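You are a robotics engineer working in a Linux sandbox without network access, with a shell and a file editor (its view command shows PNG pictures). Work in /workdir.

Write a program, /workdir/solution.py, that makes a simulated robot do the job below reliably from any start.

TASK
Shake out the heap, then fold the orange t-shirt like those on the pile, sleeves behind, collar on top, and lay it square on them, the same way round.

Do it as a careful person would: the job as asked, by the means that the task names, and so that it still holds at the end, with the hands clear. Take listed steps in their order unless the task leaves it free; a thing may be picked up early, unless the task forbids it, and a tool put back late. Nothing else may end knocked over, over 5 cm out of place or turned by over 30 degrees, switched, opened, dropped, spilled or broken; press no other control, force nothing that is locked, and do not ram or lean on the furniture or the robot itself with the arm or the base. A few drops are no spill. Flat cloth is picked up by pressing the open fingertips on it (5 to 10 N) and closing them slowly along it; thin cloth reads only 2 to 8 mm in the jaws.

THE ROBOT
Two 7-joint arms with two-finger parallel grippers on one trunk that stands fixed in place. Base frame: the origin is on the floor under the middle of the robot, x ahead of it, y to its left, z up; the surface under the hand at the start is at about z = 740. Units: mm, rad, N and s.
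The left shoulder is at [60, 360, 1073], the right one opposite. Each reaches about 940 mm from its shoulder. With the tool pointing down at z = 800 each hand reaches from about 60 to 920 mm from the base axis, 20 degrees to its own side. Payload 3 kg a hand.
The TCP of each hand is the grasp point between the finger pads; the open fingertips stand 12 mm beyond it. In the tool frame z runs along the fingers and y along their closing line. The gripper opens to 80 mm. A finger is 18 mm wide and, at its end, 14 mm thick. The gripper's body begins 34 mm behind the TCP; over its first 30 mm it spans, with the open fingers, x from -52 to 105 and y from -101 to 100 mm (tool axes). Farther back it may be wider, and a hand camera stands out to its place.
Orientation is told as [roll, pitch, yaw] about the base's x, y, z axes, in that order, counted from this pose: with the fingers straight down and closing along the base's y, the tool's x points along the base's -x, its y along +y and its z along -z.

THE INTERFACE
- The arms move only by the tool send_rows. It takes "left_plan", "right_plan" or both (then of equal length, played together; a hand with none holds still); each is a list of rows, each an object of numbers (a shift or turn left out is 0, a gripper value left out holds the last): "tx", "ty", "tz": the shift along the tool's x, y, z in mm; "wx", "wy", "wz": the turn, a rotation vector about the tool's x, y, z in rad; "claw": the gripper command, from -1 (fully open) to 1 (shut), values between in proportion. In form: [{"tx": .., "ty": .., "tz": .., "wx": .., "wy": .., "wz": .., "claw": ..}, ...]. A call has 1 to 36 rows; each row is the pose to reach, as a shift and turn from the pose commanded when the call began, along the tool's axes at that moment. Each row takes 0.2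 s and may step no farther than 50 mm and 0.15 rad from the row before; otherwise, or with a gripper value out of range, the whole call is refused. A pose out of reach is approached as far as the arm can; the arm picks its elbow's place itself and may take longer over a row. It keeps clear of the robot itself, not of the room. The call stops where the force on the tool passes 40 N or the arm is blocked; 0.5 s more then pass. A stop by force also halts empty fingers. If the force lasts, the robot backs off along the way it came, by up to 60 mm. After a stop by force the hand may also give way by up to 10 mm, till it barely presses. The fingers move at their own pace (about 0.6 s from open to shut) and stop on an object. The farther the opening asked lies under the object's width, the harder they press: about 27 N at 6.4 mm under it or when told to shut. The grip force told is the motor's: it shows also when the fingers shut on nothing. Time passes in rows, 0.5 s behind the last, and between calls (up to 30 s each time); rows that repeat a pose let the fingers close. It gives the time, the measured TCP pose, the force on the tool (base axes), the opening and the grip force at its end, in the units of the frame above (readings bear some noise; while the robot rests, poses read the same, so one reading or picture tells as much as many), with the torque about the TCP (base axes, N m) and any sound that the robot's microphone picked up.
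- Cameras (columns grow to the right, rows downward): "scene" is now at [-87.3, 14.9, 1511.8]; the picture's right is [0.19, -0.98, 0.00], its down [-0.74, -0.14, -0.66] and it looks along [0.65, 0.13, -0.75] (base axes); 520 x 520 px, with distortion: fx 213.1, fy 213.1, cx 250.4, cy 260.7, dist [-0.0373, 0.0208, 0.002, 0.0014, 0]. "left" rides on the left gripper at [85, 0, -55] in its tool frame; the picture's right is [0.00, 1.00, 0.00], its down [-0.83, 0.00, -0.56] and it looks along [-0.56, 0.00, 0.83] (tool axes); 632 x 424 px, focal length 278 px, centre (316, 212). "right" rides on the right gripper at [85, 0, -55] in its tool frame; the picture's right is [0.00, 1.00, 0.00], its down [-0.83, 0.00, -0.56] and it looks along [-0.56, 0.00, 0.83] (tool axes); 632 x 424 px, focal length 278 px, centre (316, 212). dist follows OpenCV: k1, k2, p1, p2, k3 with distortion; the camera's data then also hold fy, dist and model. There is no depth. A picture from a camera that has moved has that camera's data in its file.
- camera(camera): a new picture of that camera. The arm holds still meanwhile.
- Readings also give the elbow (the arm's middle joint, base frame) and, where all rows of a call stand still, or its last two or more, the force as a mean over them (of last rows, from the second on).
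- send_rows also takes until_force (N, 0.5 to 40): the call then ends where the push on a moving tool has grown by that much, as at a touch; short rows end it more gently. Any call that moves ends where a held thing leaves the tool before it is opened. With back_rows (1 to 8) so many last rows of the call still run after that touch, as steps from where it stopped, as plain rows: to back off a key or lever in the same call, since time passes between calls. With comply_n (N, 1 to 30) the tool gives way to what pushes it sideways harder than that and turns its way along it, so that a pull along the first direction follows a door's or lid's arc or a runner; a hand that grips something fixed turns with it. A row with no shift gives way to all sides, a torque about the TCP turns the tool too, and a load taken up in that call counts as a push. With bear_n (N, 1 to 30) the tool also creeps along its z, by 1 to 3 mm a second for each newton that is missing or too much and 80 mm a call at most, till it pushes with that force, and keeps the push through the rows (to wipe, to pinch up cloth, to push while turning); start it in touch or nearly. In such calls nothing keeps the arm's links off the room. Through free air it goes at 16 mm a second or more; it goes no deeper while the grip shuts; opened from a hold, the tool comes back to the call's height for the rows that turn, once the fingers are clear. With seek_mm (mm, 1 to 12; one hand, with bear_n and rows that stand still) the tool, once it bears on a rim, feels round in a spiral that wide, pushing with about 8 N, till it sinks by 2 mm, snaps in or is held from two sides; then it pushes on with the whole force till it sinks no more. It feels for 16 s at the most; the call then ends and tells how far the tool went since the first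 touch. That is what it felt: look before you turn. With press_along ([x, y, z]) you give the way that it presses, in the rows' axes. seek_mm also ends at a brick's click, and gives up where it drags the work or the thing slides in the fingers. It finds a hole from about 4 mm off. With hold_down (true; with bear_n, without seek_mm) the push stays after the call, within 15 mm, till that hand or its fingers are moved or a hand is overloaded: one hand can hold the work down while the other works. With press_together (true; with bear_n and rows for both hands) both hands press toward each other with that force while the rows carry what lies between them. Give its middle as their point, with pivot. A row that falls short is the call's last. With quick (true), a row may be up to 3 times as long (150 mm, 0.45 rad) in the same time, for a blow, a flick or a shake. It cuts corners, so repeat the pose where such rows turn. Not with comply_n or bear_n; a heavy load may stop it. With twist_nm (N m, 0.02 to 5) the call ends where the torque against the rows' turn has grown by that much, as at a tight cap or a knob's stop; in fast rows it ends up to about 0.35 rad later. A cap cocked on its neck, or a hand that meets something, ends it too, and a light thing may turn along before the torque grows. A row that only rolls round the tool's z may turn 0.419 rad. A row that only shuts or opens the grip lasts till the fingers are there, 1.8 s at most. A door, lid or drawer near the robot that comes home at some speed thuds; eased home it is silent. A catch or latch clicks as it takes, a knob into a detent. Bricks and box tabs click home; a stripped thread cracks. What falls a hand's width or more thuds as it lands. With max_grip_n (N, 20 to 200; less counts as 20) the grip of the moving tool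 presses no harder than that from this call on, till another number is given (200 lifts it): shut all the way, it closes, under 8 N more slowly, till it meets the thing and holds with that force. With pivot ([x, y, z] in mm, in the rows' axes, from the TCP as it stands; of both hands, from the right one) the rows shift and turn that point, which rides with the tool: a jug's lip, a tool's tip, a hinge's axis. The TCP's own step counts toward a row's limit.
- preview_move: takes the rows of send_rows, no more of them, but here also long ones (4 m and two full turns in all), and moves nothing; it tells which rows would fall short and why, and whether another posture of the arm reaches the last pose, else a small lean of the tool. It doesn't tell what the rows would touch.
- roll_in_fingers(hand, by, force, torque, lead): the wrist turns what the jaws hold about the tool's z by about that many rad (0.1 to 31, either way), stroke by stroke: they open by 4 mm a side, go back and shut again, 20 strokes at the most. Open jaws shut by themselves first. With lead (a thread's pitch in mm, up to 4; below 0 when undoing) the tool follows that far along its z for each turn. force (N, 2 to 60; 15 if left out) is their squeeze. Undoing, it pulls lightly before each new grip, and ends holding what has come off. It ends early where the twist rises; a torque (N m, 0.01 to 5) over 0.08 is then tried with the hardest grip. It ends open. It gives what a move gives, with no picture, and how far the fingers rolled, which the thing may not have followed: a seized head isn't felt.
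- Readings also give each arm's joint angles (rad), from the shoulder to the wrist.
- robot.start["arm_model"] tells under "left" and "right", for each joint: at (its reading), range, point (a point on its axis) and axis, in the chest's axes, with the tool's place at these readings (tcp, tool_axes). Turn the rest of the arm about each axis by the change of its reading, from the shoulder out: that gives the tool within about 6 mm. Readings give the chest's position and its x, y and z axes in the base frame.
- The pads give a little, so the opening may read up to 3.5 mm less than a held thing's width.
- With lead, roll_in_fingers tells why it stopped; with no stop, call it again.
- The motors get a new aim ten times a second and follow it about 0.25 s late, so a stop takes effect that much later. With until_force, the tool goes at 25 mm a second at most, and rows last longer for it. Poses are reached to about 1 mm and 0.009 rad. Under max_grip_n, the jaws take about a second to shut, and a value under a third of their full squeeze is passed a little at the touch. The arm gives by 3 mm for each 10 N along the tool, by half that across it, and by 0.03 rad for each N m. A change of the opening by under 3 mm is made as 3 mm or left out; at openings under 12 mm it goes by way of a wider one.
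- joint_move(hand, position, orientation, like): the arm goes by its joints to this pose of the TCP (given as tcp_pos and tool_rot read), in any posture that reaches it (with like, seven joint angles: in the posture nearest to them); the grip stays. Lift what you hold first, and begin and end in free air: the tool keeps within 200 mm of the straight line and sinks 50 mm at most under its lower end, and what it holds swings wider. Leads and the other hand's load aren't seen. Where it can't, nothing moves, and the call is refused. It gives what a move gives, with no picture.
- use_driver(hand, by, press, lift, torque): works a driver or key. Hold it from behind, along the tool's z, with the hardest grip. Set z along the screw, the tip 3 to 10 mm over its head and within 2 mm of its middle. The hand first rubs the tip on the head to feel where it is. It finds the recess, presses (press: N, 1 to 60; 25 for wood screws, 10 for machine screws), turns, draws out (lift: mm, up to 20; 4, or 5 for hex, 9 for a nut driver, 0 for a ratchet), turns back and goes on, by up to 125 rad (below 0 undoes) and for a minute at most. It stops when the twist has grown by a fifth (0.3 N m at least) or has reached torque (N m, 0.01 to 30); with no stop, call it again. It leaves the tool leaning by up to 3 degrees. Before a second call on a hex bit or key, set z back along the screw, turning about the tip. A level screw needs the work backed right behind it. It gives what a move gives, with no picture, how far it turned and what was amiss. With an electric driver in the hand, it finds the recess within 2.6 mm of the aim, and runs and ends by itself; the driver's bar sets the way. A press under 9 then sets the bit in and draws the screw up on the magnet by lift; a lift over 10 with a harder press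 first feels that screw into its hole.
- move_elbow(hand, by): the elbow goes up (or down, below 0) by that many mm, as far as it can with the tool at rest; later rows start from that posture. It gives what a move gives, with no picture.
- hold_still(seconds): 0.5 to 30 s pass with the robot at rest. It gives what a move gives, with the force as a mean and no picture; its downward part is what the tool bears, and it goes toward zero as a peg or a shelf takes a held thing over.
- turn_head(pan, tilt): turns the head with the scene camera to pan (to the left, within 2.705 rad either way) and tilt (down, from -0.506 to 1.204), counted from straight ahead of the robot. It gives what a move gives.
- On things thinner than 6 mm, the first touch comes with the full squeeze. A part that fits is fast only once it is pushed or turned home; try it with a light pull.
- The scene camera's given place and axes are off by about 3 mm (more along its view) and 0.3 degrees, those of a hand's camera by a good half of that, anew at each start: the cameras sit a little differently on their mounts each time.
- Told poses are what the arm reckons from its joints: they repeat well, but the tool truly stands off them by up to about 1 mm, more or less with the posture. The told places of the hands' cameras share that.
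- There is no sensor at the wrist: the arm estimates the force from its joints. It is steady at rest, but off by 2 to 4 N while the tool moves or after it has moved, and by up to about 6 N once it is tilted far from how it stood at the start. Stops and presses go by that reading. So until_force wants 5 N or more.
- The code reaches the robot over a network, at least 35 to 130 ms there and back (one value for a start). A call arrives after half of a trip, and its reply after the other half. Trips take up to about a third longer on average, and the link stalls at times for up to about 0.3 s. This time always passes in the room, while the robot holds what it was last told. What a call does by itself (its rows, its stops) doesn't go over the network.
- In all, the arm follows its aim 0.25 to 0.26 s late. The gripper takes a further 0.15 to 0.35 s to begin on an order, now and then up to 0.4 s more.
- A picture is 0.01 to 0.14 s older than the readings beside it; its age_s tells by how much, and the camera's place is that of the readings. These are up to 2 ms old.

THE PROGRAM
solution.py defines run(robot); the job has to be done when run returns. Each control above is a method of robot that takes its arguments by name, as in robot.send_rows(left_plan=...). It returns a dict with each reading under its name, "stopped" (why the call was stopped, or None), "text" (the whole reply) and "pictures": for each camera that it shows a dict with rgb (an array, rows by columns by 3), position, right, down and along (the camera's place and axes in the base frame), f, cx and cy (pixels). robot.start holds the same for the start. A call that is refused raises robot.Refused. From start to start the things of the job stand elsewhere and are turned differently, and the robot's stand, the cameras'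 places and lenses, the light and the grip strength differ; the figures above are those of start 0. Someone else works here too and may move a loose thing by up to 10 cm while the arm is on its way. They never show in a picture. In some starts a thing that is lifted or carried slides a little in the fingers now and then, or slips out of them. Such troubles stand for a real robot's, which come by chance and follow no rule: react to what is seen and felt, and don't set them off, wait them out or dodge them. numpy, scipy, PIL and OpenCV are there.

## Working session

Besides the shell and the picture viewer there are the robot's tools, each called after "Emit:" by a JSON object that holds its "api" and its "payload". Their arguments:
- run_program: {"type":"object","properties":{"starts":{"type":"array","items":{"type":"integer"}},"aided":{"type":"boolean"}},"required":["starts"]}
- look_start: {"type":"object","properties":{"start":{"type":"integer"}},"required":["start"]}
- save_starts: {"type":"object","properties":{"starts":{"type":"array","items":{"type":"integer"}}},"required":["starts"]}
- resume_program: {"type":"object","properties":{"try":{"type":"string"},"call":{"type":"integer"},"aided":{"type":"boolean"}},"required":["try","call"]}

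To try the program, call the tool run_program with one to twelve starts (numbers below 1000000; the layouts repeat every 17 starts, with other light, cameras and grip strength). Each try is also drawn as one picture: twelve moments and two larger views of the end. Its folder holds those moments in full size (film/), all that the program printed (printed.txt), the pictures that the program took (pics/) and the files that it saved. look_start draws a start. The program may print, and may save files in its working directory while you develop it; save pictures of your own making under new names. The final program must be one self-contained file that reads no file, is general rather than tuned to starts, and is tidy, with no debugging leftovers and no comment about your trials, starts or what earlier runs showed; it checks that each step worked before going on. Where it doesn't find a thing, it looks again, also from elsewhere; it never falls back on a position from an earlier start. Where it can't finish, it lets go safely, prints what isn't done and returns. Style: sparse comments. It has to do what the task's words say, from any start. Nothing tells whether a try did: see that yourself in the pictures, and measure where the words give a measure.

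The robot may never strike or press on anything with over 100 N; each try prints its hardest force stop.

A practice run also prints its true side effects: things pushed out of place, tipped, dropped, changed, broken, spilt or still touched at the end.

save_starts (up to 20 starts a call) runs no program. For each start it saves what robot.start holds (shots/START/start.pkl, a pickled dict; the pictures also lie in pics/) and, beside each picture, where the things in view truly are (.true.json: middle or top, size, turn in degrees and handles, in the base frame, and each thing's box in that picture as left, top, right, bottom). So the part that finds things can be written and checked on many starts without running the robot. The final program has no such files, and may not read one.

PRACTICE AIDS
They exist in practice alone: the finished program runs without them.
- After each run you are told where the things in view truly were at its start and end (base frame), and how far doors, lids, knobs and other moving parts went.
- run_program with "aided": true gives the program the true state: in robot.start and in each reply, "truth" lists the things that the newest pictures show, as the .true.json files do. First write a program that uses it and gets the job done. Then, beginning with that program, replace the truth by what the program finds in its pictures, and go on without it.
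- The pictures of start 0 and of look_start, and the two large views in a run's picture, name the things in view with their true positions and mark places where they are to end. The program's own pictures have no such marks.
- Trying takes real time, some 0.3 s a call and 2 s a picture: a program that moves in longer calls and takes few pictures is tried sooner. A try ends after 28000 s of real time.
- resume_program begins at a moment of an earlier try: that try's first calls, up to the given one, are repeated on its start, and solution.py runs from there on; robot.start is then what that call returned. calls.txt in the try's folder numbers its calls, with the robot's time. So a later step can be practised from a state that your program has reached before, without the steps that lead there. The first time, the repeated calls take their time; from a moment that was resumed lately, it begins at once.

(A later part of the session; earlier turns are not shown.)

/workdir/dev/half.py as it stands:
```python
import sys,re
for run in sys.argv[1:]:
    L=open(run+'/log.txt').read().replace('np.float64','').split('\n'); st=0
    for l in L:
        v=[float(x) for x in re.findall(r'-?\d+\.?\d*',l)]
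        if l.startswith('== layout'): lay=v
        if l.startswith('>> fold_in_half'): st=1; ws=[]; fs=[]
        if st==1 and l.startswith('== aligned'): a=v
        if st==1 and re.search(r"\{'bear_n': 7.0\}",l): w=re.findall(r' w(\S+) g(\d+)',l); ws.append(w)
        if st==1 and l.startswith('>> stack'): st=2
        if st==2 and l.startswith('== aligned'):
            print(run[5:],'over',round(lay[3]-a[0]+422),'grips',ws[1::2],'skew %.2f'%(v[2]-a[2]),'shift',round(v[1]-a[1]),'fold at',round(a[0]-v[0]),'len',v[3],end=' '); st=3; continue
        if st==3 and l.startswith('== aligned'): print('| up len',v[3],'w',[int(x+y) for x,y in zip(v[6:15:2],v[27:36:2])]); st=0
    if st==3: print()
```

Emit:
{"api": "run_program", "payload": {"starts": [239,240,242,243,244,245,246,247,248,252,253,254], "aided": true}}

```text
start 239: the program ran to its end; ended at 297 s after 162 calls; force stops 1, the hardest at 40 N; side effects: none; picture: runs/045_start239/film.png
truly, at the start (base frame, mm): orange t-shirt middle [482.0, 195.0, 772.0], its own corners (two of the hem, then the upper outer ends) [[403.0, 201.0, 741.0], [476.0, 199.0, 741.0], [518.0, 90.0, 741.0], [439.0, 279.0, 741.0]], the middle of its top edge [562.0, 161.0, 745.0], 21% lying open; folded orange t-shirt middle [546.0, 477.0, 771.0], turned -108.0 degrees; honey jar middle [311.0, -245.0, 777.0], turned 0.0 degrees; folded orange t-shirt middle [541.0, 471.0, 750.0], turned -111.0 degrees; jam jar middle [311.0, -321.0, 777.0], turned 0.0 degrees; pillar candle middle [311.0, -397.0, 781.0], turned 0.0 degrees
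truly, at the end (base frame, mm): orange t-shirt middle [537.0, 479.0, 793.0], its own corners (two of the hem, then the upper outer ends) [[626.0, 501.0, 786.0], [591.0, 412.0, 792.0], [537.0, 432.0, 792.0], [558.0, 504.0, 797.0]], the middle of its top edge [655.0, 446.0, 783.0], 29% lying open; folded orange t-shirt middle [547.0, 477.0, 771.0], turned -108.0 degrees; folded orange t-shirt middle [541.0, 471.0, 750.0], turned -111.0 degrees; jam jar middle [311.0, -321.0, 777.0], turned 0.0 degrees; pillar candle middle [311.0, -397.0, 781.0], turned 0.0 degrees; honey jar middle [311.0, -245.0, 777.0], turned 0.0 degrees; gift crate middle [510.0, -435.0, 763.0], turned -90.0 degrees; tea tin middle [311.0, -473.0, 780.0], turned 0.0 degrees; cinnamon tin middle [311.0, -549.0, 782.0], turned 0.0 degrees
done

start 240: the program ran to its end; ended at 291 s after 164 calls; force stops 0; side effects: none; picture: runs/045_start240/film.png
truly, at the start (base frame, mm): orange t-shirt middle [673.0, 88.0, 772.0], its own corners (two of the hem, then the upper outer ends) [[595.0, 75.0, 741.0], [666.0, 91.0, 741.0], [733.0, -4.0, 741.0], [610.0, 159.0, 741.0]], the middle of its top edge [759.0, 75.0, 745.0], 20% lying open; folded orange t-shirt middle [716.0, 283.0, 771.0], turned -90.0 degrees; folded orange t-shirt middle [715.0, 273.0, 750.0], turned -93.0 degrees; honey jar middle [511.0, -345.0, 777.0], turned 0.0 degrees; jam jar middle [511.0, -421.0, 777.0], turned 0.0 degrees; pillar candle middle [511.0, -497.0, 781.0], turned 0.0 degrees; gift crate middle [710.0, -535.0, 763.0], turned -90.0 degrees
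truly, at the end (base frame, mm): orange t-shirt middle [707.0, 288.0, 794.0], its own corners (two of the hem, then the upper outer ends) [[782.0, 350.0, 786.0], [783.0, 234.0, 784.0], [757.0, 224.0, 802.0], [758.0, 318.0, 797.0]], the middle of its top edge [826.0, 292.0, 783.0], 27% lying open; folded orange t-shirt middle [716.0, 283.0, 771.0], turned -90.0 degrees; honey jar middle [511.0, -345.0, 777.0], turned 0.0 degrees; folded orange t-shirt middle [715.0, 273.0, 750.0], turned -93.0 degrees; jam jar middle [511.0, -421.0, 777.0], turned 0.0 degrees; pillar candle middle [511.0, -497.0, 781.0], turned 0.0 degrees; tea tin middle [511.0, -573.0, 780.0], turned 0.0 degrees; cinnamon tin middle [511.0, -649.0, 782.0], turned 0.0 degrees
done

start 242: the program ran to its end; ended at 304 s after 168 calls; force stops 0; side effects: none; picture: runs/045_start242/film.png
truly, at the start (base frame, mm): orange t-shirt middle [702.0, 152.0, 772.0], its own corners (two of the hem, then the upper outer ends) [[624.0, 138.0, 741.0], [695.0, 155.0, 741.0], [764.0, 61.0, 741.0], [637.0, 222.0, 741.0]], the middle of its top edge [788.0, 141.0, 745.0], 21% lying open; honey jar middle [561.0, -295.0, 777.0], turned 0.0 degrees; jam jar middle [561.0, -371.0, 777.0], turned 0.0 degrees; pillar candle middle [561.0, -447.0, 781.0], turned 0.0 degrees; folded orange t-shirt middle [784.0, 360.0, 771.0], turned -77.0 degrees; folded orange t-shirt middle [786.0, 358.0, 750.0], turned -80.0 degrees
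truly, at the end (base frame, mm): orange t-shirt middle [780.0, 368.0, 794.0], its own corners (two of the hem, then the upper outer ends) [[848.0, 443.0, 786.0], [876.0, 328.0, 786.0], [840.0, 326.0, 800.0], [823.0, 414.0, 792.0]], the middle of its top edge [889.0, 396.0, 784.0], 28% lying open; folded orange t-shirt middle [784.0, 360.0, 771.0], turned -77.0 degrees; folded orange t-shirt middle [786.0, 358.0, 750.0], turned -80.0 degrees; jam jar middle [561.0, -371.0, 777.0], turned 0.0 degrees; honey jar middle [561.0, -295.0, 777.0], turned 0.0 degrees; pillar candle middle [561.0, -447.0, 781.0], turned 0.0 degrees; tea tin middle [561.0, -523.0, 780.0], turned 0.0 degrees; cinnamon tin middle [561.0, -599.0, 782.0], turned 0.0 degrees
done

start 243: the program ran to its end; ended at 280 s after 159 calls; force stops 0; side effects: none; picture: runs/045_start243/film.png
truly, at the start (base frame, mm): orange t-shirt middle [598.0, 320.0, 772.0], its own corners (two of the hem, then the upper outer ends) [[519.0, 329.0, 741.0], [591.0, 324.0, 741.0], [629.0, 214.0, 741.0], [556.0, 405.0, 741.0]], the middle of its top edge [676.0, 283.0, 745.0], 20% lying open; honey jar middle [461.0, -95.0, 777.0], turned 0.0 degrees; jam jar middle [461.0, -171.0, 777.0], turned 0.0 degrees; pillar candle middle [461.0, -247.0, 781.0], turned 0.0 degrees; folded orange t-shirt middle [581.0, 595.0, 771.0], turned -71.0 degrees; folded orange t-shirt middle [583.0, 590.0, 750.0], turned -73.0 degrees; gift crate middle [660.0, -285.0, 763.0], turned -90.0 degrees; tea tin middle [461.0, -323.0, 780.0], turned 0.0 degrees
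truly, at the end (base frame, mm): orange t-shirt middle [570.0, 597.0, 793.0], its own corners (two of the hem, then the upper outer ends) [[620.0, 668.0, 783.0], [653.0, 611.0, 788.0], [622.0, 560.0, 797.0], [595.0, 650.0, 800.0]], the middle of its top edge [689.0, 612.0, 783.0], 29% lying open; folded orange t-shirt middle [581.0, 595.0, 771.0], turned -71.0 degrees; tea tin middle [461.0, -323.0, 780.0], turned 0.0 degrees; cinnamon tin middle [461.0, -399.0, 782.0], turned 0.0 degrees; folded orange t-shirt middle [583.0, 590.0, 750.0], turned -73.0 degrees; pillar candle middle [461.0, -247.0, 781.0], turned 0.0 degrees; jam jar middle [461.0, -171.0, 777.0], turned 0.0 degrees; gift crate middle [660.0, -285.0, 763.0], turned -90.0 degrees; honey jar middle [461.0, -95.0, 777.0], turned 0.0 degrees
done

start 244: the program ran to its end; ended at 279 s after 166 calls; force stops 0; side effects: none; picture: runs/045_start244/film.png
truly, at the start (base frame, mm): orange t-shirt middle [690.0, 148.0, 772.0], its own corners (two of the hem, then the upper outer ends) [[611.0, 147.0, 741.0], [684.0, 152.0, 741.0], [735.0, 47.0, 741.0], [639.0, 227.0, 741.0]], the middle of its top edge [773.0, 122.0, 745.0], 20% lying open; honey jar middle [561.0, -295.0, 777.0], turned 0.0 degrees; jam jar middle [561.0, -371.0, 777.0], turned 0.0 degrees; folded orange t-shirt middle [665.0, 428.0, 771.0], turned -91.0 degrees; folded orange t-shirt middle [664.0, 418.0, 750.0], turned -94.0 degrees; pillar candle middle [561.0, -447.0, 781.0], turned 0.0 degrees
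truly, at the end (base frame, mm): orange t-shirt middle [661.0, 434.0, 793.0], its own corners (two of the hem, then the upper outer ends) [[743.0, 507.0, 785.0], [733.0, 370.0, 785.0], [722.0, 440.0, 785.0], [693.0, 482.0, 795.0]], the middle of its top edge [776.0, 441.0, 783.0], 28% lying open; folded orange t-shirt middle [665.0, 428.0, 771.0], turned -91.0 degrees; folded orange t-shirt middle [664.0, 418.0, 750.0], turned -94.0 degrees; jam jar middle [561.0, -371.0, 777.0], turned 0.0 degrees; honey jar middle [561.0, -295.0, 777.0], turned 0.0 degrees; pillar candle middle [561.0, -447.0, 781.0], turned 0.0 degrees; tea tin middle [561.0, -523.0, 780.0], turned 0.0 degrees; cinnamon tin middle [561.0, -599.0, 782.0], turned 0.0 degrees
done

start 245: the program ran to its end; ended at 275 s after 170 calls; force stops 1, the hardest at 40 N; side effects: none; picture: runs/045_start245/film.png
truly, at the start (base frame, mm): orange t-shirt middle [475.0, 85.0, 772.0], its own corners (two of the hem, then the upper outer ends) [[397.0, 98.0, 741.0], [469.0, 90.0, 741.0], [502.0, -22.0, 741.0], [438.0, 172.0, 741.0]], the middle of its top edge [552.0, 45.0, 745.0], 20% lying open; folded orange t-shirt middle [452.0, 345.0, 771.0], turned -74.0 degrees; honey jar middle [311.0, -345.0, 777.0], turned 0.0 degrees; folded orange t-shirt middle [454.0, 341.0, 750.0], turned -76.0 degrees; jam jar middle [311.0, -421.0, 777.0], turned 0.0 degrees; pillar candle middle [311.0, -497.0, 781.0], turned 0.0 degrees; gift crate middle [510.0, -535.0, 763.0], turned -90.0 degrees
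truly, at the end (base frame, mm): orange t-shirt middle [442.0, 342.0, 794.0], its own corners (two of the hem, then the upper outer ends) [[503.0, 417.0, 786.0], [534.0, 314.0, 786.0], [495.0, 291.0, 794.0], [451.0, 387.0, 796.0]], the middle of its top edge [549.0, 386.0, 783.0], 28% lying open; folded orange t-shirt middle [452.0, 344.0, 771.0], turned -74.0 degrees; folded orange t-shirt middle [454.0, 341.0, 750.0], turned -76.0 degrees; honey jar middle [311.0, -345.0, 777.0], turned 0.0 degrees; jam jar middle [311.0, -421.0, 777.0], turned 0.0 degrees; pillar candle middle [311.0, -497.0, 781.0], turned 0.0 degrees; gift crate middle [510.0, -535.0, 763.0], turned -90.0 degrees; tea tin middle [311.0, -573.0, 780.0], turned 0.0 degrees; cinnamon tin middle [311.0, -649.0, 782.0], turned 0.0 degrees
done

start 246: the program ran to its end; ended at 287 s after 165 calls; force stops 0; side effects: none; picture: runs/045_start246/film.png
truly, at the start (base frame, mm): orange t-shirt middle [618.0, 128.0, 772.0], its own corners (two of the hem, then the upper outer ends) [[547.0, 92.0, 741.0], [610.0, 128.0, 741.0], [703.0, 57.0, 741.0], [537.0, 176.0, 741.0]], the middle of its top edge [704.0, 141.0, 745.0], 20% lying open; honey jar middle [511.0, -295.0, 777.0], turned 0.0 degrees; jam jar middle [511.0, -371.0, 777.0], turned 0.0 degrees; folded orange t-shirt middle [733.0, 329.0, 771.0], turned -76.0 degrees; folded orange t-shirt middle [735.0, 327.0, 750.0], turned -78.0 degrees; pillar candle middle [511.0, -447.0, 781.0], turned 0.0 degrees; tea tin middle [511.0, -523.0, 780.0], turned 0.0 degrees
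truly, at the end (base frame, mm): orange t-shirt middle [730.0, 311.0, 793.0], its own corners (two of the hem, then the upper outer ends) [[775.0, 382.0, 784.0], [790.0, 231.0, 763.0], [782.0, 201.0, 769.0], [777.0, 370.0, 786.0]], the middle of its top edge [844.0, 362.0, 783.0], 32% lying open; folded orange t-shirt middle [733.0, 332.0, 771.0], turned -77.0 degrees; jam jar middle [511.0, -371.0, 777.0], turned 0.0 degrees; folded orange t-shirt middle [735.0, 327.0, 750.0], turned -79.0 degrees; honey jar middle [511.0, -295.0, 777.0], turned 0.0 degrees; pillar candle middle [511.0, -447.0, 781.0], turned 0.0 degrees; tea tin middle [511.0, -523.0, 780.0], turned 0.0 degrees; cinnamon tin middle [511.0, -599.0, 782.0], turned 0.0 degrees; gift crate middle [710.0, -485.0, 763.0], turned -90.0 degrees
setback the shirt does not lie square on the pile

start 247: the program ran to its end; ended at 366 s after 203 calls; force stops 0; side effects: none; picture: runs/045_start247/film.png
truly, at the start (base frame, mm): orange t-shirt middle [750.0, 128.0, 772.0], its own corners (two of the hem, then the upper outer ends) [[676.0, 157.0, 741.0], [745.0, 134.0, 741.0], [753.0, 18.0, 741.0], [732.0, 221.0, 741.0]], the middle of its top edge [816.0, 72.0, 745.0], 20% lying open; honey jar middle [561.0, -295.0, 777.0], turned 0.0 degrees; jam jar middle [561.0, -371.0, 777.0], turned 0.0 degrees; folded orange t-shirt middle [807.0, 462.0, 771.0], turned -85.0 degrees; pillar candle middle [561.0, -447.0, 781.0], turned 0.0 degrees; folded orange t-shirt middle [809.0, 456.0, 750.0], turned -88.0 degrees
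truly, at the end (base frame, mm): orange t-shirt middle [801.0, 457.0, 793.0], its own corners (two of the hem, then the upper outer ends) [[875.0, 511.0, 783.0], [896.0, 404.0, 787.0], [868.0, 461.0, 794.0], [849.0, 502.0, 800.0]], the middle of its top edge [908.0, 472.0, 783.0], 28% lying open; folded orange t-shirt middle [807.0, 462.0, 771.0], turned -85.0 degrees; folded orange t-shirt middle [809.0, 456.0, 750.0], turned -88.0 degrees; jam jar middle [561.0, -371.0, 777.0], turned 0.0 degrees; honey jar middle [561.0, -295.0, 777.0], turned 0.0 degrees; pillar candle middle [561.0, -447.0, 781.0], turned 0.0 degrees; tea tin middle [561.0, -523.0, 780.0], turned 0.0 degrees; cinnamon tin middle [561.0, -599.0, 782.0], turned 0.0 degrees
done

start 248: the program ran to its end; ended at 331 s after 190 calls; force stops 1, the hardest at 40 N; side effects: none; picture: runs/045_start248/film.png
truly, at the start (base frame, mm): orange t-shirt middle [657.0, 37.0, 772.0], its own corners (two of the hem, then the upper outer ends) [[578.0, 48.0, 741.0], [651.0, 42.0, 741.0], [687.0, -69.0, 741.0], [617.0, 123.0, 741.0]], the middle of its top edge [735.0, 0.0, 745.0], 21% lying open; honey jar middle [461.0, -345.0, 777.0], turned 0.0 degrees; folded orange t-shirt middle [712.0, 342.0, 771.0], turned -75.0 degrees; folded orange t-shirt middle [714.0, 340.0, 750.0], turned -78.0 degrees; jam jar middle [461.0, -421.0, 777.0], turned 0.0 degrees
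truly, at the end (base frame, mm): orange t-shirt middle [719.0, 286.0, 783.0], its own corners (two of the hem, then the upper outer ends) [[810.0, 238.0, 766.0], [772.0, 153.0, 753.0], [748.0, 216.0, 776.0], [741.0, 325.0, 787.0]], the middle of its top edge [808.0, 368.0, 783.0], 34% lying open; folded orange t-shirt middle [712.0, 342.0, 771.0], turned -75.0 degrees; honey jar middle [461.0, -345.0, 777.0], turned 0.0 degrees; folded orange t-shirt middle [714.0, 340.0, 750.0], turned -78.0 degrees; jam jar middle [461.0, -421.0, 777.0], turned 0.0 degrees; pillar candle middle [461.0, -497.0, 781.0], turned 0.0 degrees; tea tin middle [461.0, -573.0, 780.0], turned 0.0 degrees; cinnamon tin middle [461.0, -649.0, 782.0], turned 0.0 degrees; gift crate middle [660.0, -535.0, 763.0], turned -90.0 degrees
trying again: not all layers are in the fingers
setback the shirt does not lie square on the pile

start 252: the program ran to its end; ended at 286 s after 159 calls; force stops 0; side effects: none; picture: runs/045_start252/film.png
truly, at the start (base frame, mm): orange t-shirt middle [635.0, 208.0, 772.0], its own corners (two of the hem, then the upper outer ends) [[558.0, 226.0, 741.0], [630.0, 213.0, 741.0], [656.0, 100.0, 741.0], [604.0, 297.0, 741.0]], the middle of its top edge [710.0, 163.0, 745.0], 21% lying open; honey jar middle [461.0, -245.0, 777.0], turned 0.0 degrees; jam jar middle [461.0, -321.0, 777.0], turned 0.0 degrees; folded orange t-shirt middle [669.0, 507.0, 771.0], turned -90.0 degrees; folded orange t-shirt middle [668.0, 498.0, 750.0], turned -92.0 degrees; pillar candle middle [461.0, -397.0, 781.0], turned 0.0 degrees; gift crate middle [660.0, -435.0, 763.0], turned -90.0 degrees; tea tin middle [461.0, -473.0, 780.0], turned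 0.0 degrees
truly, at the end (base frame, mm): orange t-shirt middle [669.0, 514.0, 793.0], its own corners (two of the hem, then the upper outer ends) [[744.0, 571.0, 783.0], [751.0, 454.0, 784.0], [712.0, 488.0, 795.0], [688.0, 552.0, 801.0]], the middle of its top edge [787.0, 521.0, 781.0], 28% lying open; folded orange t-shirt middle [669.0, 507.0, 771.0], turned -90.0 degrees; jam jar middle [461.0, -321.0, 777.0], turned 0.0 degrees; pillar candle middle [461.0, -397.0, 781.0], turned 0.0 degrees; folded orange t-shirt middle [668.0, 498.0, 750.0], turned -92.0 degrees; honey jar middle [461.0, -245.0, 777.0], turned 0.0 degrees; tea tin middle [461.0, -473.0, 780.0], turned 0.0 degrees; cinnamon tin middle [461.0, -549.0, 782.0], turned 0.0 degrees; gift crate middle [660.0, -435.0, 763.0], turned -90.0 degrees
done

start 253: the program ran to its end; ended at 282 s after 166 calls; force stops 0; side effects: none; picture: runs/045_start253/film.png
truly, at the start (base frame, mm): orange t-shirt middle [709.0, 128.0, 772.0], its own corners (two of the hem, then the upper outer ends) [[632.0, 108.0, 741.0], [702.0, 130.0, 741.0], [776.0, 40.0, 741.0], [641.0, 193.0, 741.0]], the middle of its top edge [796.0, 121.0, 745.0], 20% lying open; honey jar middle [561.0, -295.0, 777.0], turned 0.0 degrees; jam jar middle [561.0, -371.0, 777.0], turned 0.0 degrees; folded orange t-shirt middle [804.0, 327.0, 771.0], turned -107.0 degrees; folded orange t-shirt middle [799.0, 320.0, 750.0], turned -109.0 degrees; pillar candle middle [561.0, -447.0, 781.0], turned 0.0 degrees
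truly, at the end (base frame, mm): orange t-shirt middle [790.0, 322.0, 795.0], its own corners (two of the hem, then the upper outer ends) [[869.0, 349.0, 784.0], [818.0, 230.0, 784.0], [803.0, 236.0, 802.0], [833.0, 321.0, 783.0]], the middle of its top edge [904.0, 285.0, 783.0], 29% lying open; folded orange t-shirt middle [807.0, 335.0, 771.0], turned -108.0 degrees; folded orange t-shirt middle [800.0, 321.0, 750.0], turned -109.0 degrees; jam jar middle [561.0, -371.0, 777.0], turned 0.0 degrees; honey jar middle [561.0, -295.0, 777.0], turned 0.0 degrees; pillar candle middle [561.0, -447.0, 781.0], turned 0.0 degrees; tea tin middle [561.0, -523.0, 780.0], turned 0.0 degrees; cinnamon tin middle [561.0, -599.0, 782.0], turned 0.0 degrees
done

start 254: the program ran to its end; ended at 283 s after 163 calls; force stops 0; side effects: none; picture: runs/045_start254/film.png
truly, at the start (base frame, mm): orange t-shirt middle [530.0, 96.0, 772.0], its own corners (two of the hem, then the upper outer ends) [[454.0, 119.0, 741.0], [525.0, 101.0, 741.0], [542.0, -14.0, 741.0], [506.0, 187.0, 741.0]], the middle of its top edge [601.0, 45.0, 745.0], 21% lying open; folded orange t-shirt middle [649.0, 344.0, 771.0], turned -122.0 degrees; folded orange t-shirt middle [642.0, 341.0, 750.0], turned -125.0 degrees; honey jar middle [411.0, -345.0, 777.0], turned 0.0 degrees; jam jar middle [411.0, -421.0, 777.0], turned 0.0 degrees; pillar candle middle [411.0, -497.0, 781.0], turned 0.0 degrees; gift crate middle [610.0, -535.0, 763.0], turned -90.0 degrees
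truly, at the end (base frame, mm): orange t-shirt middle [652.0, 352.0, 794.0], its own corners (two of the hem, then the upper outer ends) [[736.0, 362.0, 794.0], [690.0, 258.0, 788.0], [672.0, 294.0, 800.0], [675.0, 392.0, 797.0]], the middle of its top edge [756.0, 298.0, 782.0], 28% lying open; folded orange t-shirt middle [650.0, 344.0, 771.0], turned -122.0 degrees; honey jar middle [411.0, -345.0, 777.0], turned 0.0 degrees; folded orange t-shirt middle [642.0, 341.0, 750.0], turned -125.0 degrees; jam jar middle [411.0, -421.0, 777.0], turned 0.0 degrees; pillar candle middle [411.0, -497.0, 781.0], turned 0.0 degrees; tea tin middle [411.0, -573.0, 780.0], turned 0.0 degrees; gift crate middle [610.0, -535.0, 763.0], turned -90.0 degrees; cinnamon tin middle [411.0, -649.0, 782.0], turned 0.0 degrees
done
```

```bash
cd /workdir; python3 dev/ends.py runs/045* 2>&1 | cut -c1-220; python3 dev/half.py runs/045*; for r in runs/045*; do awk -v r=$r '/>> draw/{f=1;n=0;o=""} f&&/bear_n/{s=$0; st=($0~/stopped/)?" STOP":""; sub(/ r:\[.*/,"",s); sub(/.*l:/,"",s); sub(/ y-?[0-9].*p-?[0-9.]*/,"",s); sub(/ Ey.*/,"",s); o=o " | " s st} f&&o!=""&&!/bear_n/{print substr(r,6), o; o=""; f=0}' $r/log.txt; done; python3 dev/pk.py v/out.png 6 runs/045*
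```

```text
045_start239 lay 1 shirt in pile [  67. -459.] ang 0.03 w 175.0 grip [ 6. 54.] 6.2 5.3 end [ 8. 37.] 852 centre [-10, -4] neck [113, 1] [4.0, 10.0]
045_start240 lay 2 shirt in pile [ -11. -325.] ang -0.08 w 170.0 grip [ 7. 51.] 8.0 7.3 end [ 9. 36.] 852 centre [-5, 4] neck [114, 6] [5.0, 5.0]
045_start242 lay 4 shirt in pile [-131. -380.] ang -0.10 w 171.0 grip [ 6. 52.] 7.5 7.2 end [ 8. 35.] 856 centre [1, 6] neck [113, 7] [7.0, 14.0]
045_start243 lay 5 shirt in pile [ -73. -535.] ang -0.20 w 173.0 grip [ 6. 53.] 9.0 8.0 end [ 7. 37.] 852 centre [-8, 5] neck [109, -23] [3.0, 12.0]
045_start244 lay 6 shirt in pile [  -9. -318.] ang 0.02 w 174.0 grip [ 6. 52.] 8.4 7.3 end [ 7. 37.] 851 centre [-3, 5] neck [112, 12] [2.0, 12.0]
045_start245 lay 7 shirt in pile [ -12. -321.] ang -0.18 w 169.0 grip [ 7. 51.] 8.5 7.9 end [ 7. 35.] 848 centre [-10, 2] neck [105, 12] [3.0, 6.0]
045_start246 lay 8 shirt in pile [ -91. -368.] ang -0.09 w 179.0 grip [ 7. 56.] 8.3 6.2 end [ 7. 41.] 853 centre [-5, -18] neck [119, 2] [4.0, 42.0]
045_start247 lay 9 shirt in pile [-110. -481.] ang 0.00 w 171.0 grip [ 7. 50.] 7.6 6.6 end [ 6. 36.] 852 centre [-3, -5] neck [105, 0] [3.0, 12.0]
045_start248 lay 10 shirt in pile [ -72. -366.] ang -0.03 w 177.0 grip [ 7. 49.] 6.6 5.1 end [ 5. 38.] 855 centre [-4, -59] neck [103, -3] [9.0, 98.0]
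045_start252 lay 14 shirt in pile [ -12. -351.] ang -0.01 w 178.0 grip [ 7. 56.] 7.6 6.9 end [ 7. 39.] 855 centre [1, 6] neck [119, 12] [7.0, 11.0]
045_start253 lay 15 shirt in pile [   0. -322.] ang -0.04 w 177.0 grip [ 6. 54.] 8.3 6.1 end [ 8. 38.] 853 centre [-11, -8] neck [109, -11] [2.0, 14.0]
045_start254 lay 16 shirt in pile [  28. -321.] ang 0.28 w 172.0 grip [ 6. 54.] 8.6 7.4 end [ 8. 37.] 851 centre [-2, 10] neck [114, 19] [5.0, 11.0]
045_start239 over -59 grips [[('3.4', '30'), ('2.8', '5')]] skew 0.00 shift -1 fold at 206 len -221.0 | up len -225.0 w [171, 168, 176, 185, 174]
045_start240 over 43 grips [[('3.1', '28'), ('5.6', '6')]] skew -0.00 shift -4 fold at 166 len -222.0 | up len -217.0 w [168, 164, 173, 178, 175]
045_start242 over 87 grips [[('4.8', '40'), ('2.7', '40')]] skew 0.02 shift 7 fold at 136 len -217.0 | up len -211.0 w [167, 166, 172, 178, 178]
045_start243 over 63 grips [[('5.8', '4'), ('4.8', '27')]] skew 0.01 shift -4 fold at 146 len -220.0 | up len -225.0 w [167, 170, 181, 178, 161]
045_start244 over 90 grips [[('6.3', '10'), ('2.4', '38')]] skew 0.01 shift 1 fold at 138 len -218.0 | up len -222.0 w [168, 166, 176, 180, 176]
045_start245 over -19 grips [[('5.2', '5'), ('4.0', '21')]] skew -0.00 shift -7 fold at 195 len -218.0 | up len -222.0 w [167, 167, 172, 177, 172]
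045_start246 over 44 grips [[('5.8', '5'), ('2.5', '30')]] skew -0.01 shift 2 fold at 168 len -218.0 | up len -220.0 w [176, 174, 182, 184, 180]
045_start247 over 88 grips [[('8.2', '9'), ('6.6', '7')]] skew 0.01 shift 12 fold at 136 len -220.0 | up len -216.0 w [163, 169, 175, 176, 176]
045_start248 over -14 grips [[('3.3', '23'), ('7.2', '4')]] skew -0.00 shift 0 fold at 203 len -215.0 | up len -209.0 w [165, 167, 172, 175, 168]
045_start252 over 31 grips [[('1.9', '37'), ('4.2', '5')]] skew 0.05 shift 8 fold at 183 len -218.0 | up len -217.0 w [170, 172, 182, 184, 176]
045_start253 over 89 grips [[('4.2', '12'), ('6.1', '9')]] skew 0.04 shift -4 fold at 136 len -220.0 | up len -227.0 w [178, 174, 177, 182, 178]
045_start254 over -37 grips [[('5.2', '6'), ('3.6', '4')]] skew 0.01 shift 0 fold at 194 len -215.0 | up len -216.0 w [166, 168, 173, 182, 175]
045_start239  | [497, 93, 763] w41.5 g0 Fz14 | [497, 92, 761] w29.4 g1 Fz1 STOP | [497, 92, 760] w29.1 g0 Fz8 | [492, 73, 760] w6.2 g19 Fz8 | [492, 73, 759] w6.2 g19 Fz10
045_start240  | [716, 32, 763] w42.3 g1 Fz13 | [717, 9, 761] w8.0 g22 Fz10 | [717, 9, 760] w8.0 g22 Fz13
045_start242  | [739, 36, 763] w41.7 g0 Fz12 | [742, 14, 760] w7.5 g29 Fz11 | [743, 14, 760] w7.5 g29 Fz12
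045_start243  | [690, 143, 762] w42.2 g0 Fz11 | [694, 121, 760] w9.0 g27 Fz10 | [694, 121, 760] w9.0 g27 Fz12
045_start244  | [660, 186, 763] w41.6 g0 Fz12 | [661, 164, 760] w8.4 g15 Fz10 | [661, 163, 759] w8.4 g15 Fz12
045_start245  | [534, 105, 762] w42.1 g0 Fz12 | [534, 105, 761] w32.2 g1 Fz0 STOP | [534, 104, 761] w32.2 g0 Fz10 | [537, 86, 762] w8.5 g21 Fz7 | [538, 85, 762] w8.5 g21 Fz10
045_start246  | [728, 28, 763] w42.1 g2 Fz12 | [734, 6, 761] w8.3 g14 Fz10 | [734, 6, 760] w8.3 g14 Fz10
045_start247  | [738, 47, 763] w41.9 g1 Fz12 | [742, 24, 759] w7.6 g14 Fz9 | [743, 23, 759] w7.6 g14 Fz12
045_start248  | [724, 42, 763] w42.0 g0 Fz11 | [731, 21, 759] w7.5 g10 Fz11 | [731, 21, 759] w7.5 g10 Fz13
045_start248  | [723, 45, 763] w48.0 g0 Fz13 | [724, 42, 761] w31.2 g0 Fz-1 STOP | [725, 41, 761] w31.8 g1 Fz11 | [729, 21, 759] w6.6 g14 Fz7 | [730, 21, 759] w6.6 g13 Fz9
045_start252  | [667, 234, 763] w41.8 g0 Fz11 | [668, 213, 761] w7.6 g17 Fz8 | [668, 213, 760] w7.6 g17 Fz11
045_start253  | [740, 88, 762] w41.6 g0 Fz12 | [736, 68, 760] w8.0 g16 Fz10 | [735, 67, 759] w8.3 g16 Fz12
045_start254  | [528, 124, 763] w41.4 g0 Fz9 | [524, 104, 762] w8.6 g22 Fz12 | [524, 104, 762] w8.6 g22 Fz12
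```

View /workdir/v/out.png

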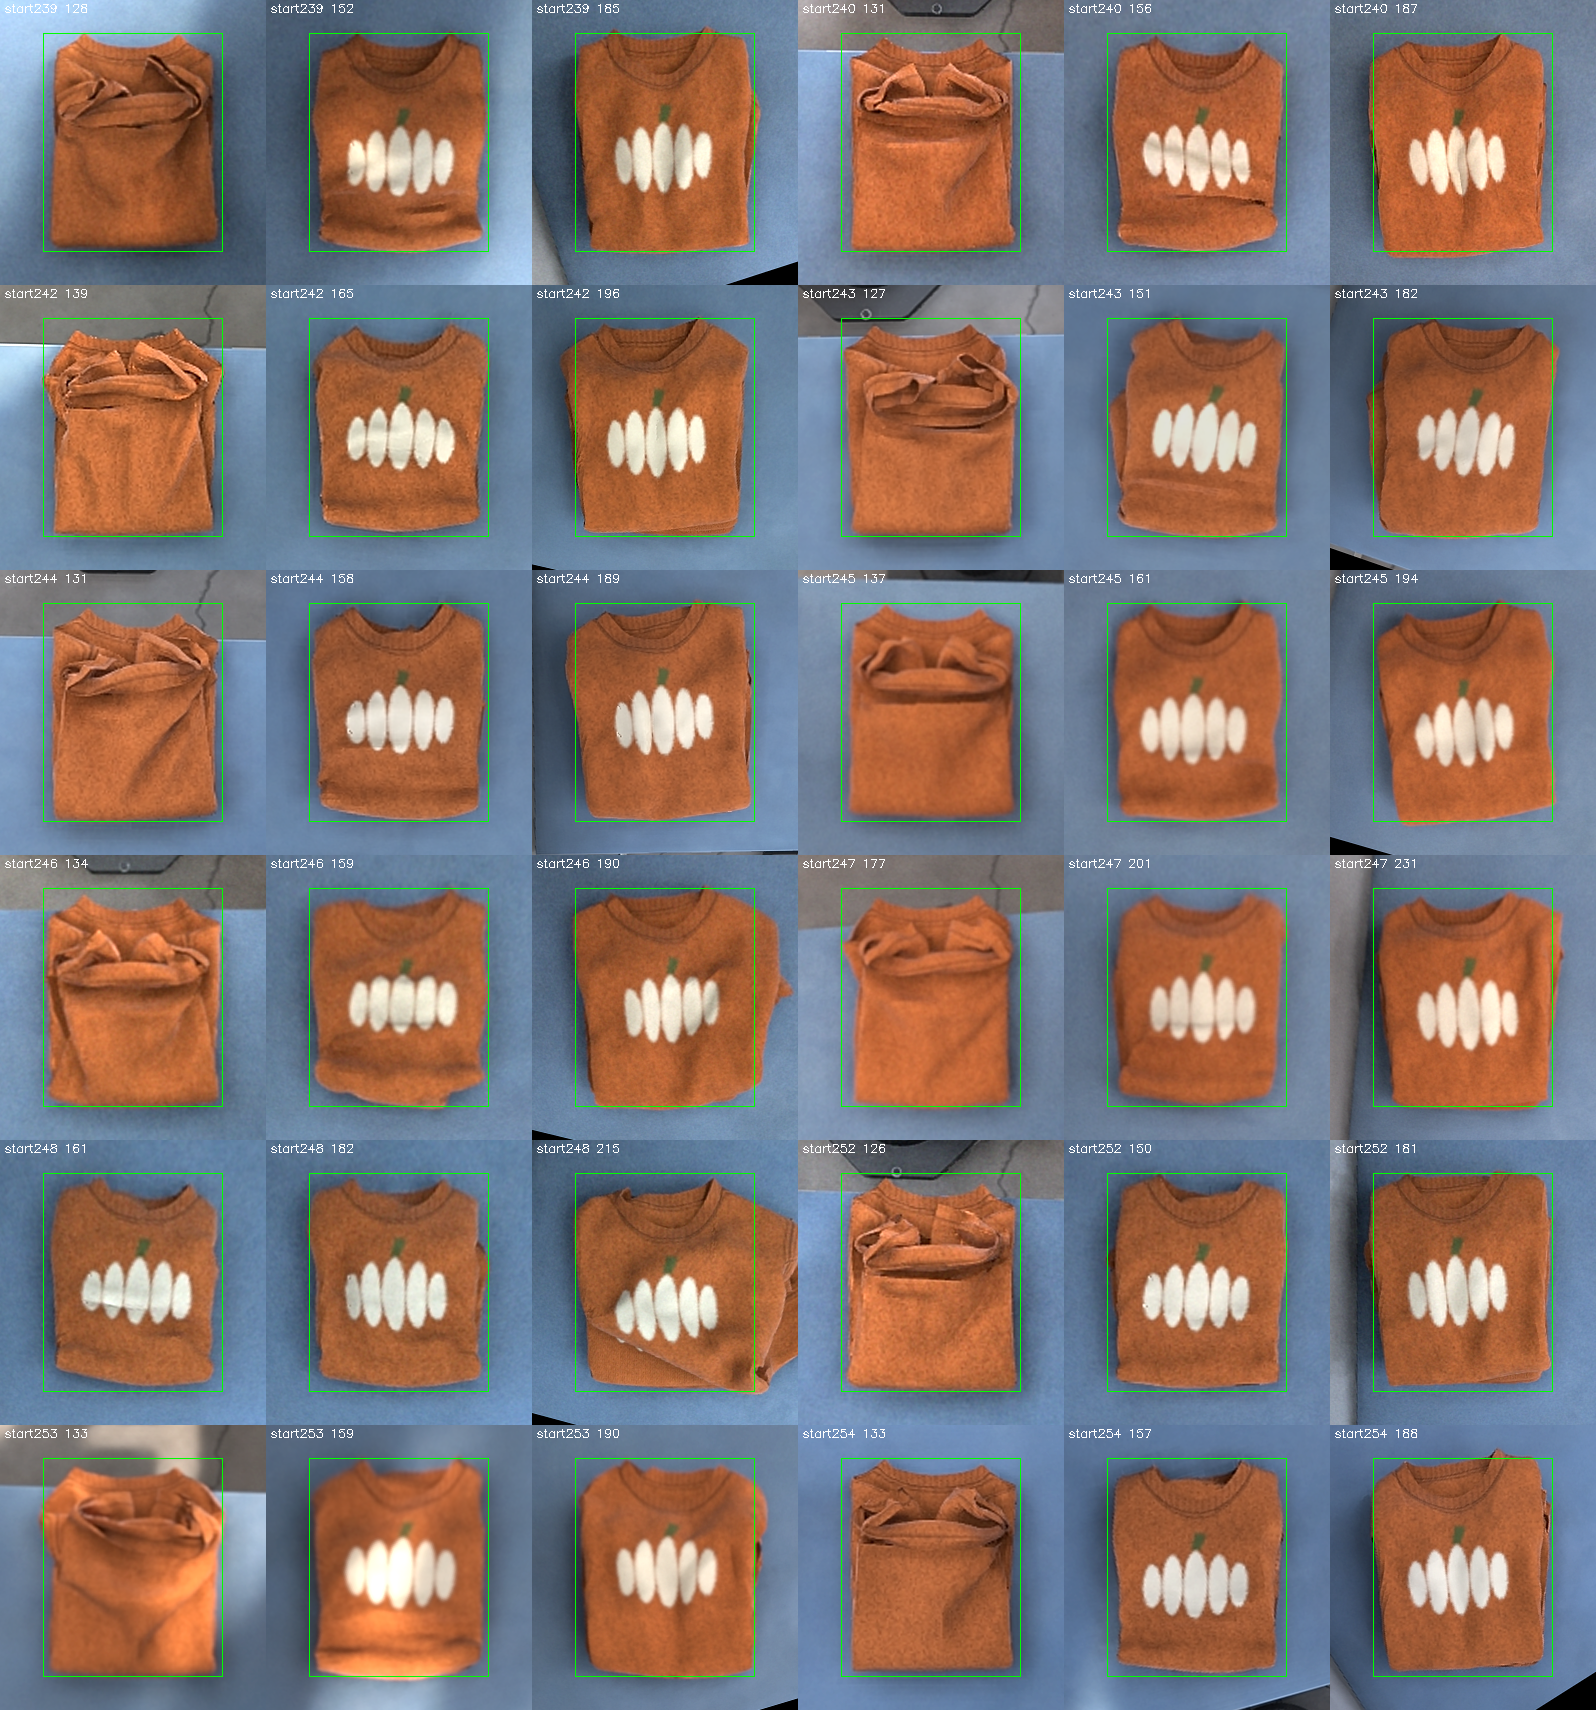

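```bash
cd /workdir; ls runs | sed -n '1,200p' | grep -v "^04\|^03[23]" | tr '\n' ' '; echo; for f in dev/e1[3-6].py dev/x[1-5].py; do echo "## $f"; head -c 1500 $f; done
```

```text
002_start1 003_start0 004_start0 004_start11 004_start3 005_start0 006_start0 007_start0 008_start0 009_start0 010_start0 011_start0 012_start0 013_start0 014_start0 015_start0 016_start0 017_start0 018_start0 019_start0 020_start0 021_start0 022_start15 023_start17 023_start18 023_start19 023_start20 023_start21 023_start22 023_start23 023_start24 023_start25 023_start26 023_start27 023_start28 024_start29 024_start30 024_start31 024_start32 024_start33 027_start34 027_start35 027_start37 027_start40 028_start37 029_start37 030_start37 031_start37 034_start62 035_start62 036_start62 037_start0 038_start62 039_start62 
## dev/e13.py

def run(robot):
    a = Arms(robot); rep(a,'start')
    R=orient(-0.4); d=np.array([0.92,-0.39]); n=np.array([0.39,0.92]); c=np.array([546,414])
    for s in (-35,35):
        p=c-d*100+n*s
        a.go({'left':[(Z(p,860),R,OPEN),(Z(p,808),)]}); rep(a,'down')
        a.play({'left':[(a.pos('left'),R,OPEN)]*8},bear_n=15); rep(a,'press'); see(a,'right')
        a.go({'left':[(Z(p,880),R)]}); see(a,'right')
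    for s in (-35,35):
        p=c-d*30+n*s
        a.go({'left':[(Z(p,860),R,OPEN),(Z(p,816),),(Z(p-d*60,816),),(Z(p-d*60,880),)]},step=15); rep(a,'stroke')
        see(a,'right')
    topview(a,590,400,z=1000,pitch=0.6)
## dev/e14.py

def run(robot):
    a = Arms(robot); rep(a,'start')
    def f(s):
        l,r=a.last['left_ft_force'],a.last['right_ft_force']
        print(s,'gap',round(a.pos('left')[1]-a.pos('right')[1]),l,r,a.last['left_width'],a.last['right_width'],a.last['left_grip_force'],a.last['right_grip_force'],a.last['stopped'],a.last['clock'],flush=True)
    def both(g): return {'left':[(P(560,120+g/2,1250),)],'right':[(P(560,120-g/2,1250),)]}
    a.go(both(300)); f('in')
    r=a.go(both(520),step=10,until_force=5); f('until'); print(r['text'][:300]); see(a,'scene')
    a.go(both(380)); f('in')
    for g in range(400,521,15):
        a.go(both(g)); f('step')
        if a.last['right_ft_force'][1]-a.last['left_ft_force'][1]>24: break
    see(a,'scene')
## dev/e15.py

def run(robot):
    a = Arms(robot)
    def pv(name,W):
        r=robot.preview_move(**{h+'_plan':a.rows(h,[(p,r,None) for p,r in w]) for h,w in W.items()}); print(name,r['text'][:400],flush=True)
    def home():
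        a.go({h:[(a.pos(h)+P(0,0,60),)] for h in HANDS})
        a.go({'left':[(P(520,300,1000),orient(0))],'right':[(P(520,-300,1000),orient(0))]}); rep(a,'home'); elbows(a)
    home()
    for xh,yc,tf in ((865,0,-0.42),(800,40,-0.15),(700,100,0)):
      for far,near,s in (('right','left',-1),('left','right',1)):
        RF=orient(0,tf); 
        pf,qf,pn,qn=(xh-27,yc+s*144),(xh-27,yc+s*48),(xh-330,yc+s*185),(xh-330,yc+s*5)
        a.go({far:[(Z(pf,900),RF)],near:[(P(xh-330,yc-s*100,900),orient(0,-0.35))]}); rep(a,'pre')
        for tn,yw in ((-0.35,0),(0,0),(-0.2,0)):
            RN=orient(yw,tn)
            pv(f'{xh} {far} {tn}',{far:[(Z(pf,860),RF),(Z(pf,755),RF),(Z((np.array(pf)+qf)/2,795),RF),(Z(qf,766),RF)],near:[(Z(pn,860),RN),(Z(pn,755),RN),(Z((np.array(pn)+qn)/2,835),RN),(Z(qn,770),RN)]})
        a.go({far:[(Z(pf,875),RF)],near:[(Z(pn,875),orient(0,-0.35))]}); rep(a,'over'); see(a,'scene')
        a.go({far:[(Z(qf,875),)],near:[(Z(qn,875),)]}); rep(a,'folded')
        a.go({near:[(P(xh-330,yc-s*150,920),)]})
        home()
    for xh,yc in ((865,0),(865,-50)):
      for yw,t in ((90,-0.3),(60,-0.42),(70,-0.42)):
        RL,RR=orient(-math.radians(yw),t),orient(math.radians(yw),t)
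        pv(f'half {xh} {yc} {yw}',{h:[(P(650,yc+s*150,950),R),(P(xh-22,yc+s*6## dev/e16.py

def run(robot):
    a = Arms(robot)
    a.go({'left':[(P(470,370,1130),orient(0,0.55))],'right':[(P(470,-290,1130),orient(0,0.55))]}); a.look('left'); a.look('right')
    a.go({'left':[(P(650,370,1100),orient(0,0.3))],'right':[(P(650,-290,1100),orient(0,0.3))]}); a.look('left'); a.look('right')
    a.go({'left':[(P(620,80,1100),orient(0,0.3))],'right':[(P(450,-380,1100),orient(0,0.0))]}); a.look('left')
    a.go({'left':[(P(470,80,1130),orient(0,0.55))]}); see(a,'left'); rep(a,'end')
## dev/x1.py


def run(robot):
    job = Job(robot); job.survey(); job.rest()
    arms = job.arms
    shape = job.shirt(); frame = shape.aligned(shape.hems()[0][1], 230)
    side = 1
    options = job.side_grips(shape, frame, side)
    crease = Frame(frame.at(0.0, side * 98), frame.angle + side * QUARTER)
    z = {'left': TABLE + 26, 'right': TABLE + 31}
    def ways(grips):
        return {hand: arc(grip.closed, crease.at(*(crease.local(grip.closed[:2]) * (-1, 1))), z[hand], 6) for hand, grip in grips.items()}
    grips = job.choose(options, TABLE + 110, ways)
    job.pinch(grips, TABLE + 110, 32)
    arms.picture('left')
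    w = ways(grips)
    for k in (0, 2, 4):
        arms.go({h: w[h][k:k + 2] for h in w}); arms.picture('left')
    arms.set_opening(grips, 26); arms.picture('left')
    arms.go({h: [placed(arms.pose(h), arms.pose(h)[:2] - 30 * crease.axes[0], arms.pose(h)[2] + 3)] for h in grips}); arms.picture('left')
    arms.go({h: [placed(arms.pose(h), z=TABLE + 110)] for h in grips}); arms.picture('left')
    job.withdraw()
    shape = job.shirt(); shape.aligned(frame, 230, -1, 161)
## dev/x2.py


LIMIT[0] = 110
def main(robot):
    arms = Arms(robot)
    arms.go({h: [pose((700, -90 + SIDE[h] * 110), 900, -SIDE[h] * QUARTER)] for h in HANDS}, 35)
    k = 0
    for rep in range(2):
      for name, ops, opt in (('ramp', 35 * (1 - np.linspace(0, 1, 7)[1:]), {}), ('ramp14', [30, 25, 20, 15, 0, 0], {}), ('direct', [0] * 4, {}),
                             ('rampmax', 35 * (1 - np.linspace(0, 1, 7)[1:]), {'max_grip_n': 60})):
        x = 760 - 60 * (k % 4); k += 1
        log('>>', name)
        arms.go({h: [pose((x, -90 + SIDE[h] * 110), z, -SIDE[h] * QUARTER) for z in (780, 760)] for h in HANDS}, 35)
        arms.bear(HANDS, 7, 35)
        arms.play({h: [placed(arms.pose(h), arms.pose(h)[:2] + (0.3 * (j + 1), 0)) for j in range(len(ops))] for h in HANDS}, ops, bear_n=7, **opt)
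        arms.go({h: [placed(arms.pose(h), z=775)] for h in HANDS})
        if name != 'rampmax':
            arms.play({h: [arms.pose(h)] * 2 for h in HANDS}, [0, 0], max_grip_n=60)
        arms.play({h: [placed(arms.pose(h), z=780)] for h in HANDS}, [35], max_grip_n=200)
## dev/x3.py

# transfer experiments on a resumed state
LIMIT[0] = 150
def setup(robot, pile):
    job = Job(robot); room = job.room
    room.free[:] = True; room.edge, room.wall = 344.0, 600.0; job.arms.wall = 600.0
    room.set_pile(pile)
    job.scene = job.arms.picture("scene")
    return job
def P(point, z, yaw, roll=0.0):
    p = pose(point, z, yaw); p[5] = roll; return p
def side_cam(job, x, y, z=930):
    job.arms.go({"right": [pose((x, y), z, QUARTER, -0.75)]})
def snap(job, scene=False):
    job.arms.picture("right")
    if scene: job.arms.picture("scene")
def pinch_fold(job, frame, depth=18, opening=40, force=11, grip=60):
    arms = job.arms
    g = job.room.grips("left", frame.at(-depth), frame.angle - QUARTER, 0.0, frame.axes[0], opening, TOUCH + 4, 0.3)[0]
    job.last_held = []
    grips = {"left": g}
    arms.go(approach({"left": g.pose}, TABLE + 100), opening)
    arms.go({"left": [placed(g.pose, z=g.pose[2] + 35)]}, step=25)
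    arms.go({"left": [placed(g.pose, z=g.pose[2] + 5)]}, until_force=force + 2)
    arms.bear(grips, force, opening)
    shares = np.linspace(0, 1, 7)[1:]
    arms.play({"left": [placed(arms.pose("left"), arms.pose("left")[:2] + s * g.shift) for s in shares]}, opening * (1 - shares), bear_n=force, max_grip_n=grip)
    arms.bear(grips, force, 0)
    return g.pose[3]
def finish(job):
    job.arms.go({"right": [REST["right"]]})
    try: log('== result', job.offset_on_pile())
    except Setback as why: log('== result', why)
PILE62 = Pile(Frame(np.array(## dev/x4.py

LIMIT[0] = 200
def main(robot):
    job = Job(robot)
    job.survey(); job.spot = np.array([500., -5.])
    try: job.stack(Frame(np.array([603., -9.]), -0.04))
    except Setback as why: print('setback', why); job.let_go()
    job.rest()
## dev/x5.py

LIMIT[0] = 100
def setup(robot, pile):
    job = Job(robot); room = job.room
    room.free[:] = True; room.edge, room.wall = 344.0, 600.0; job.arms.wall = 600.0
    room.set_pile(pile)
    return job
def tr(job, frame, what):
    job.arms.picture("right")
    t = _truth(job.arms)
    if t: t = t[0]; log('== local', what, [_r(frame.local(np.array(c[:2]))) + [round(c[2])] for c in t['own_corners'] + [t['neck']]], t['top_z'])
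def scoop(job, f, u, edge, outside, opening, roll, frac, force, top=TABLE):
    arms = job.arms
    p = pose(f.at(u, edge + outside - opening / 2), top + 22, f.angle, roll=roll)
    arms.go({"left": [placed(p, z=top + 200), placed(p, z=top + 60)]}, opening)
    arms.go({"left": [placed(p, z=top + 26)]}, until_force=force + 2)
    arms.bear(["left"], force, opening, 4)
    here = arms.pose("left"); d = np.r_[-frac * (opening / 2 - 3) * rotation(here)[:, 1], 0, 0, 0]
    shares = np.linspace(0, 1, 7)[1:]
    arms.play({"left": [here + s * d for s in shares]}, opening * (1 - shares), bear_n=force, max_grip_n=60)
    arms.bear(["left"], force, 0)
    return arms.pose("left")
PILE = Pile(Frame(np.array([614., 396.]), 0.2), 186, 227, 782, -37)
SHIRT = Frame(np.array([669., 38.]), 0.104)
```

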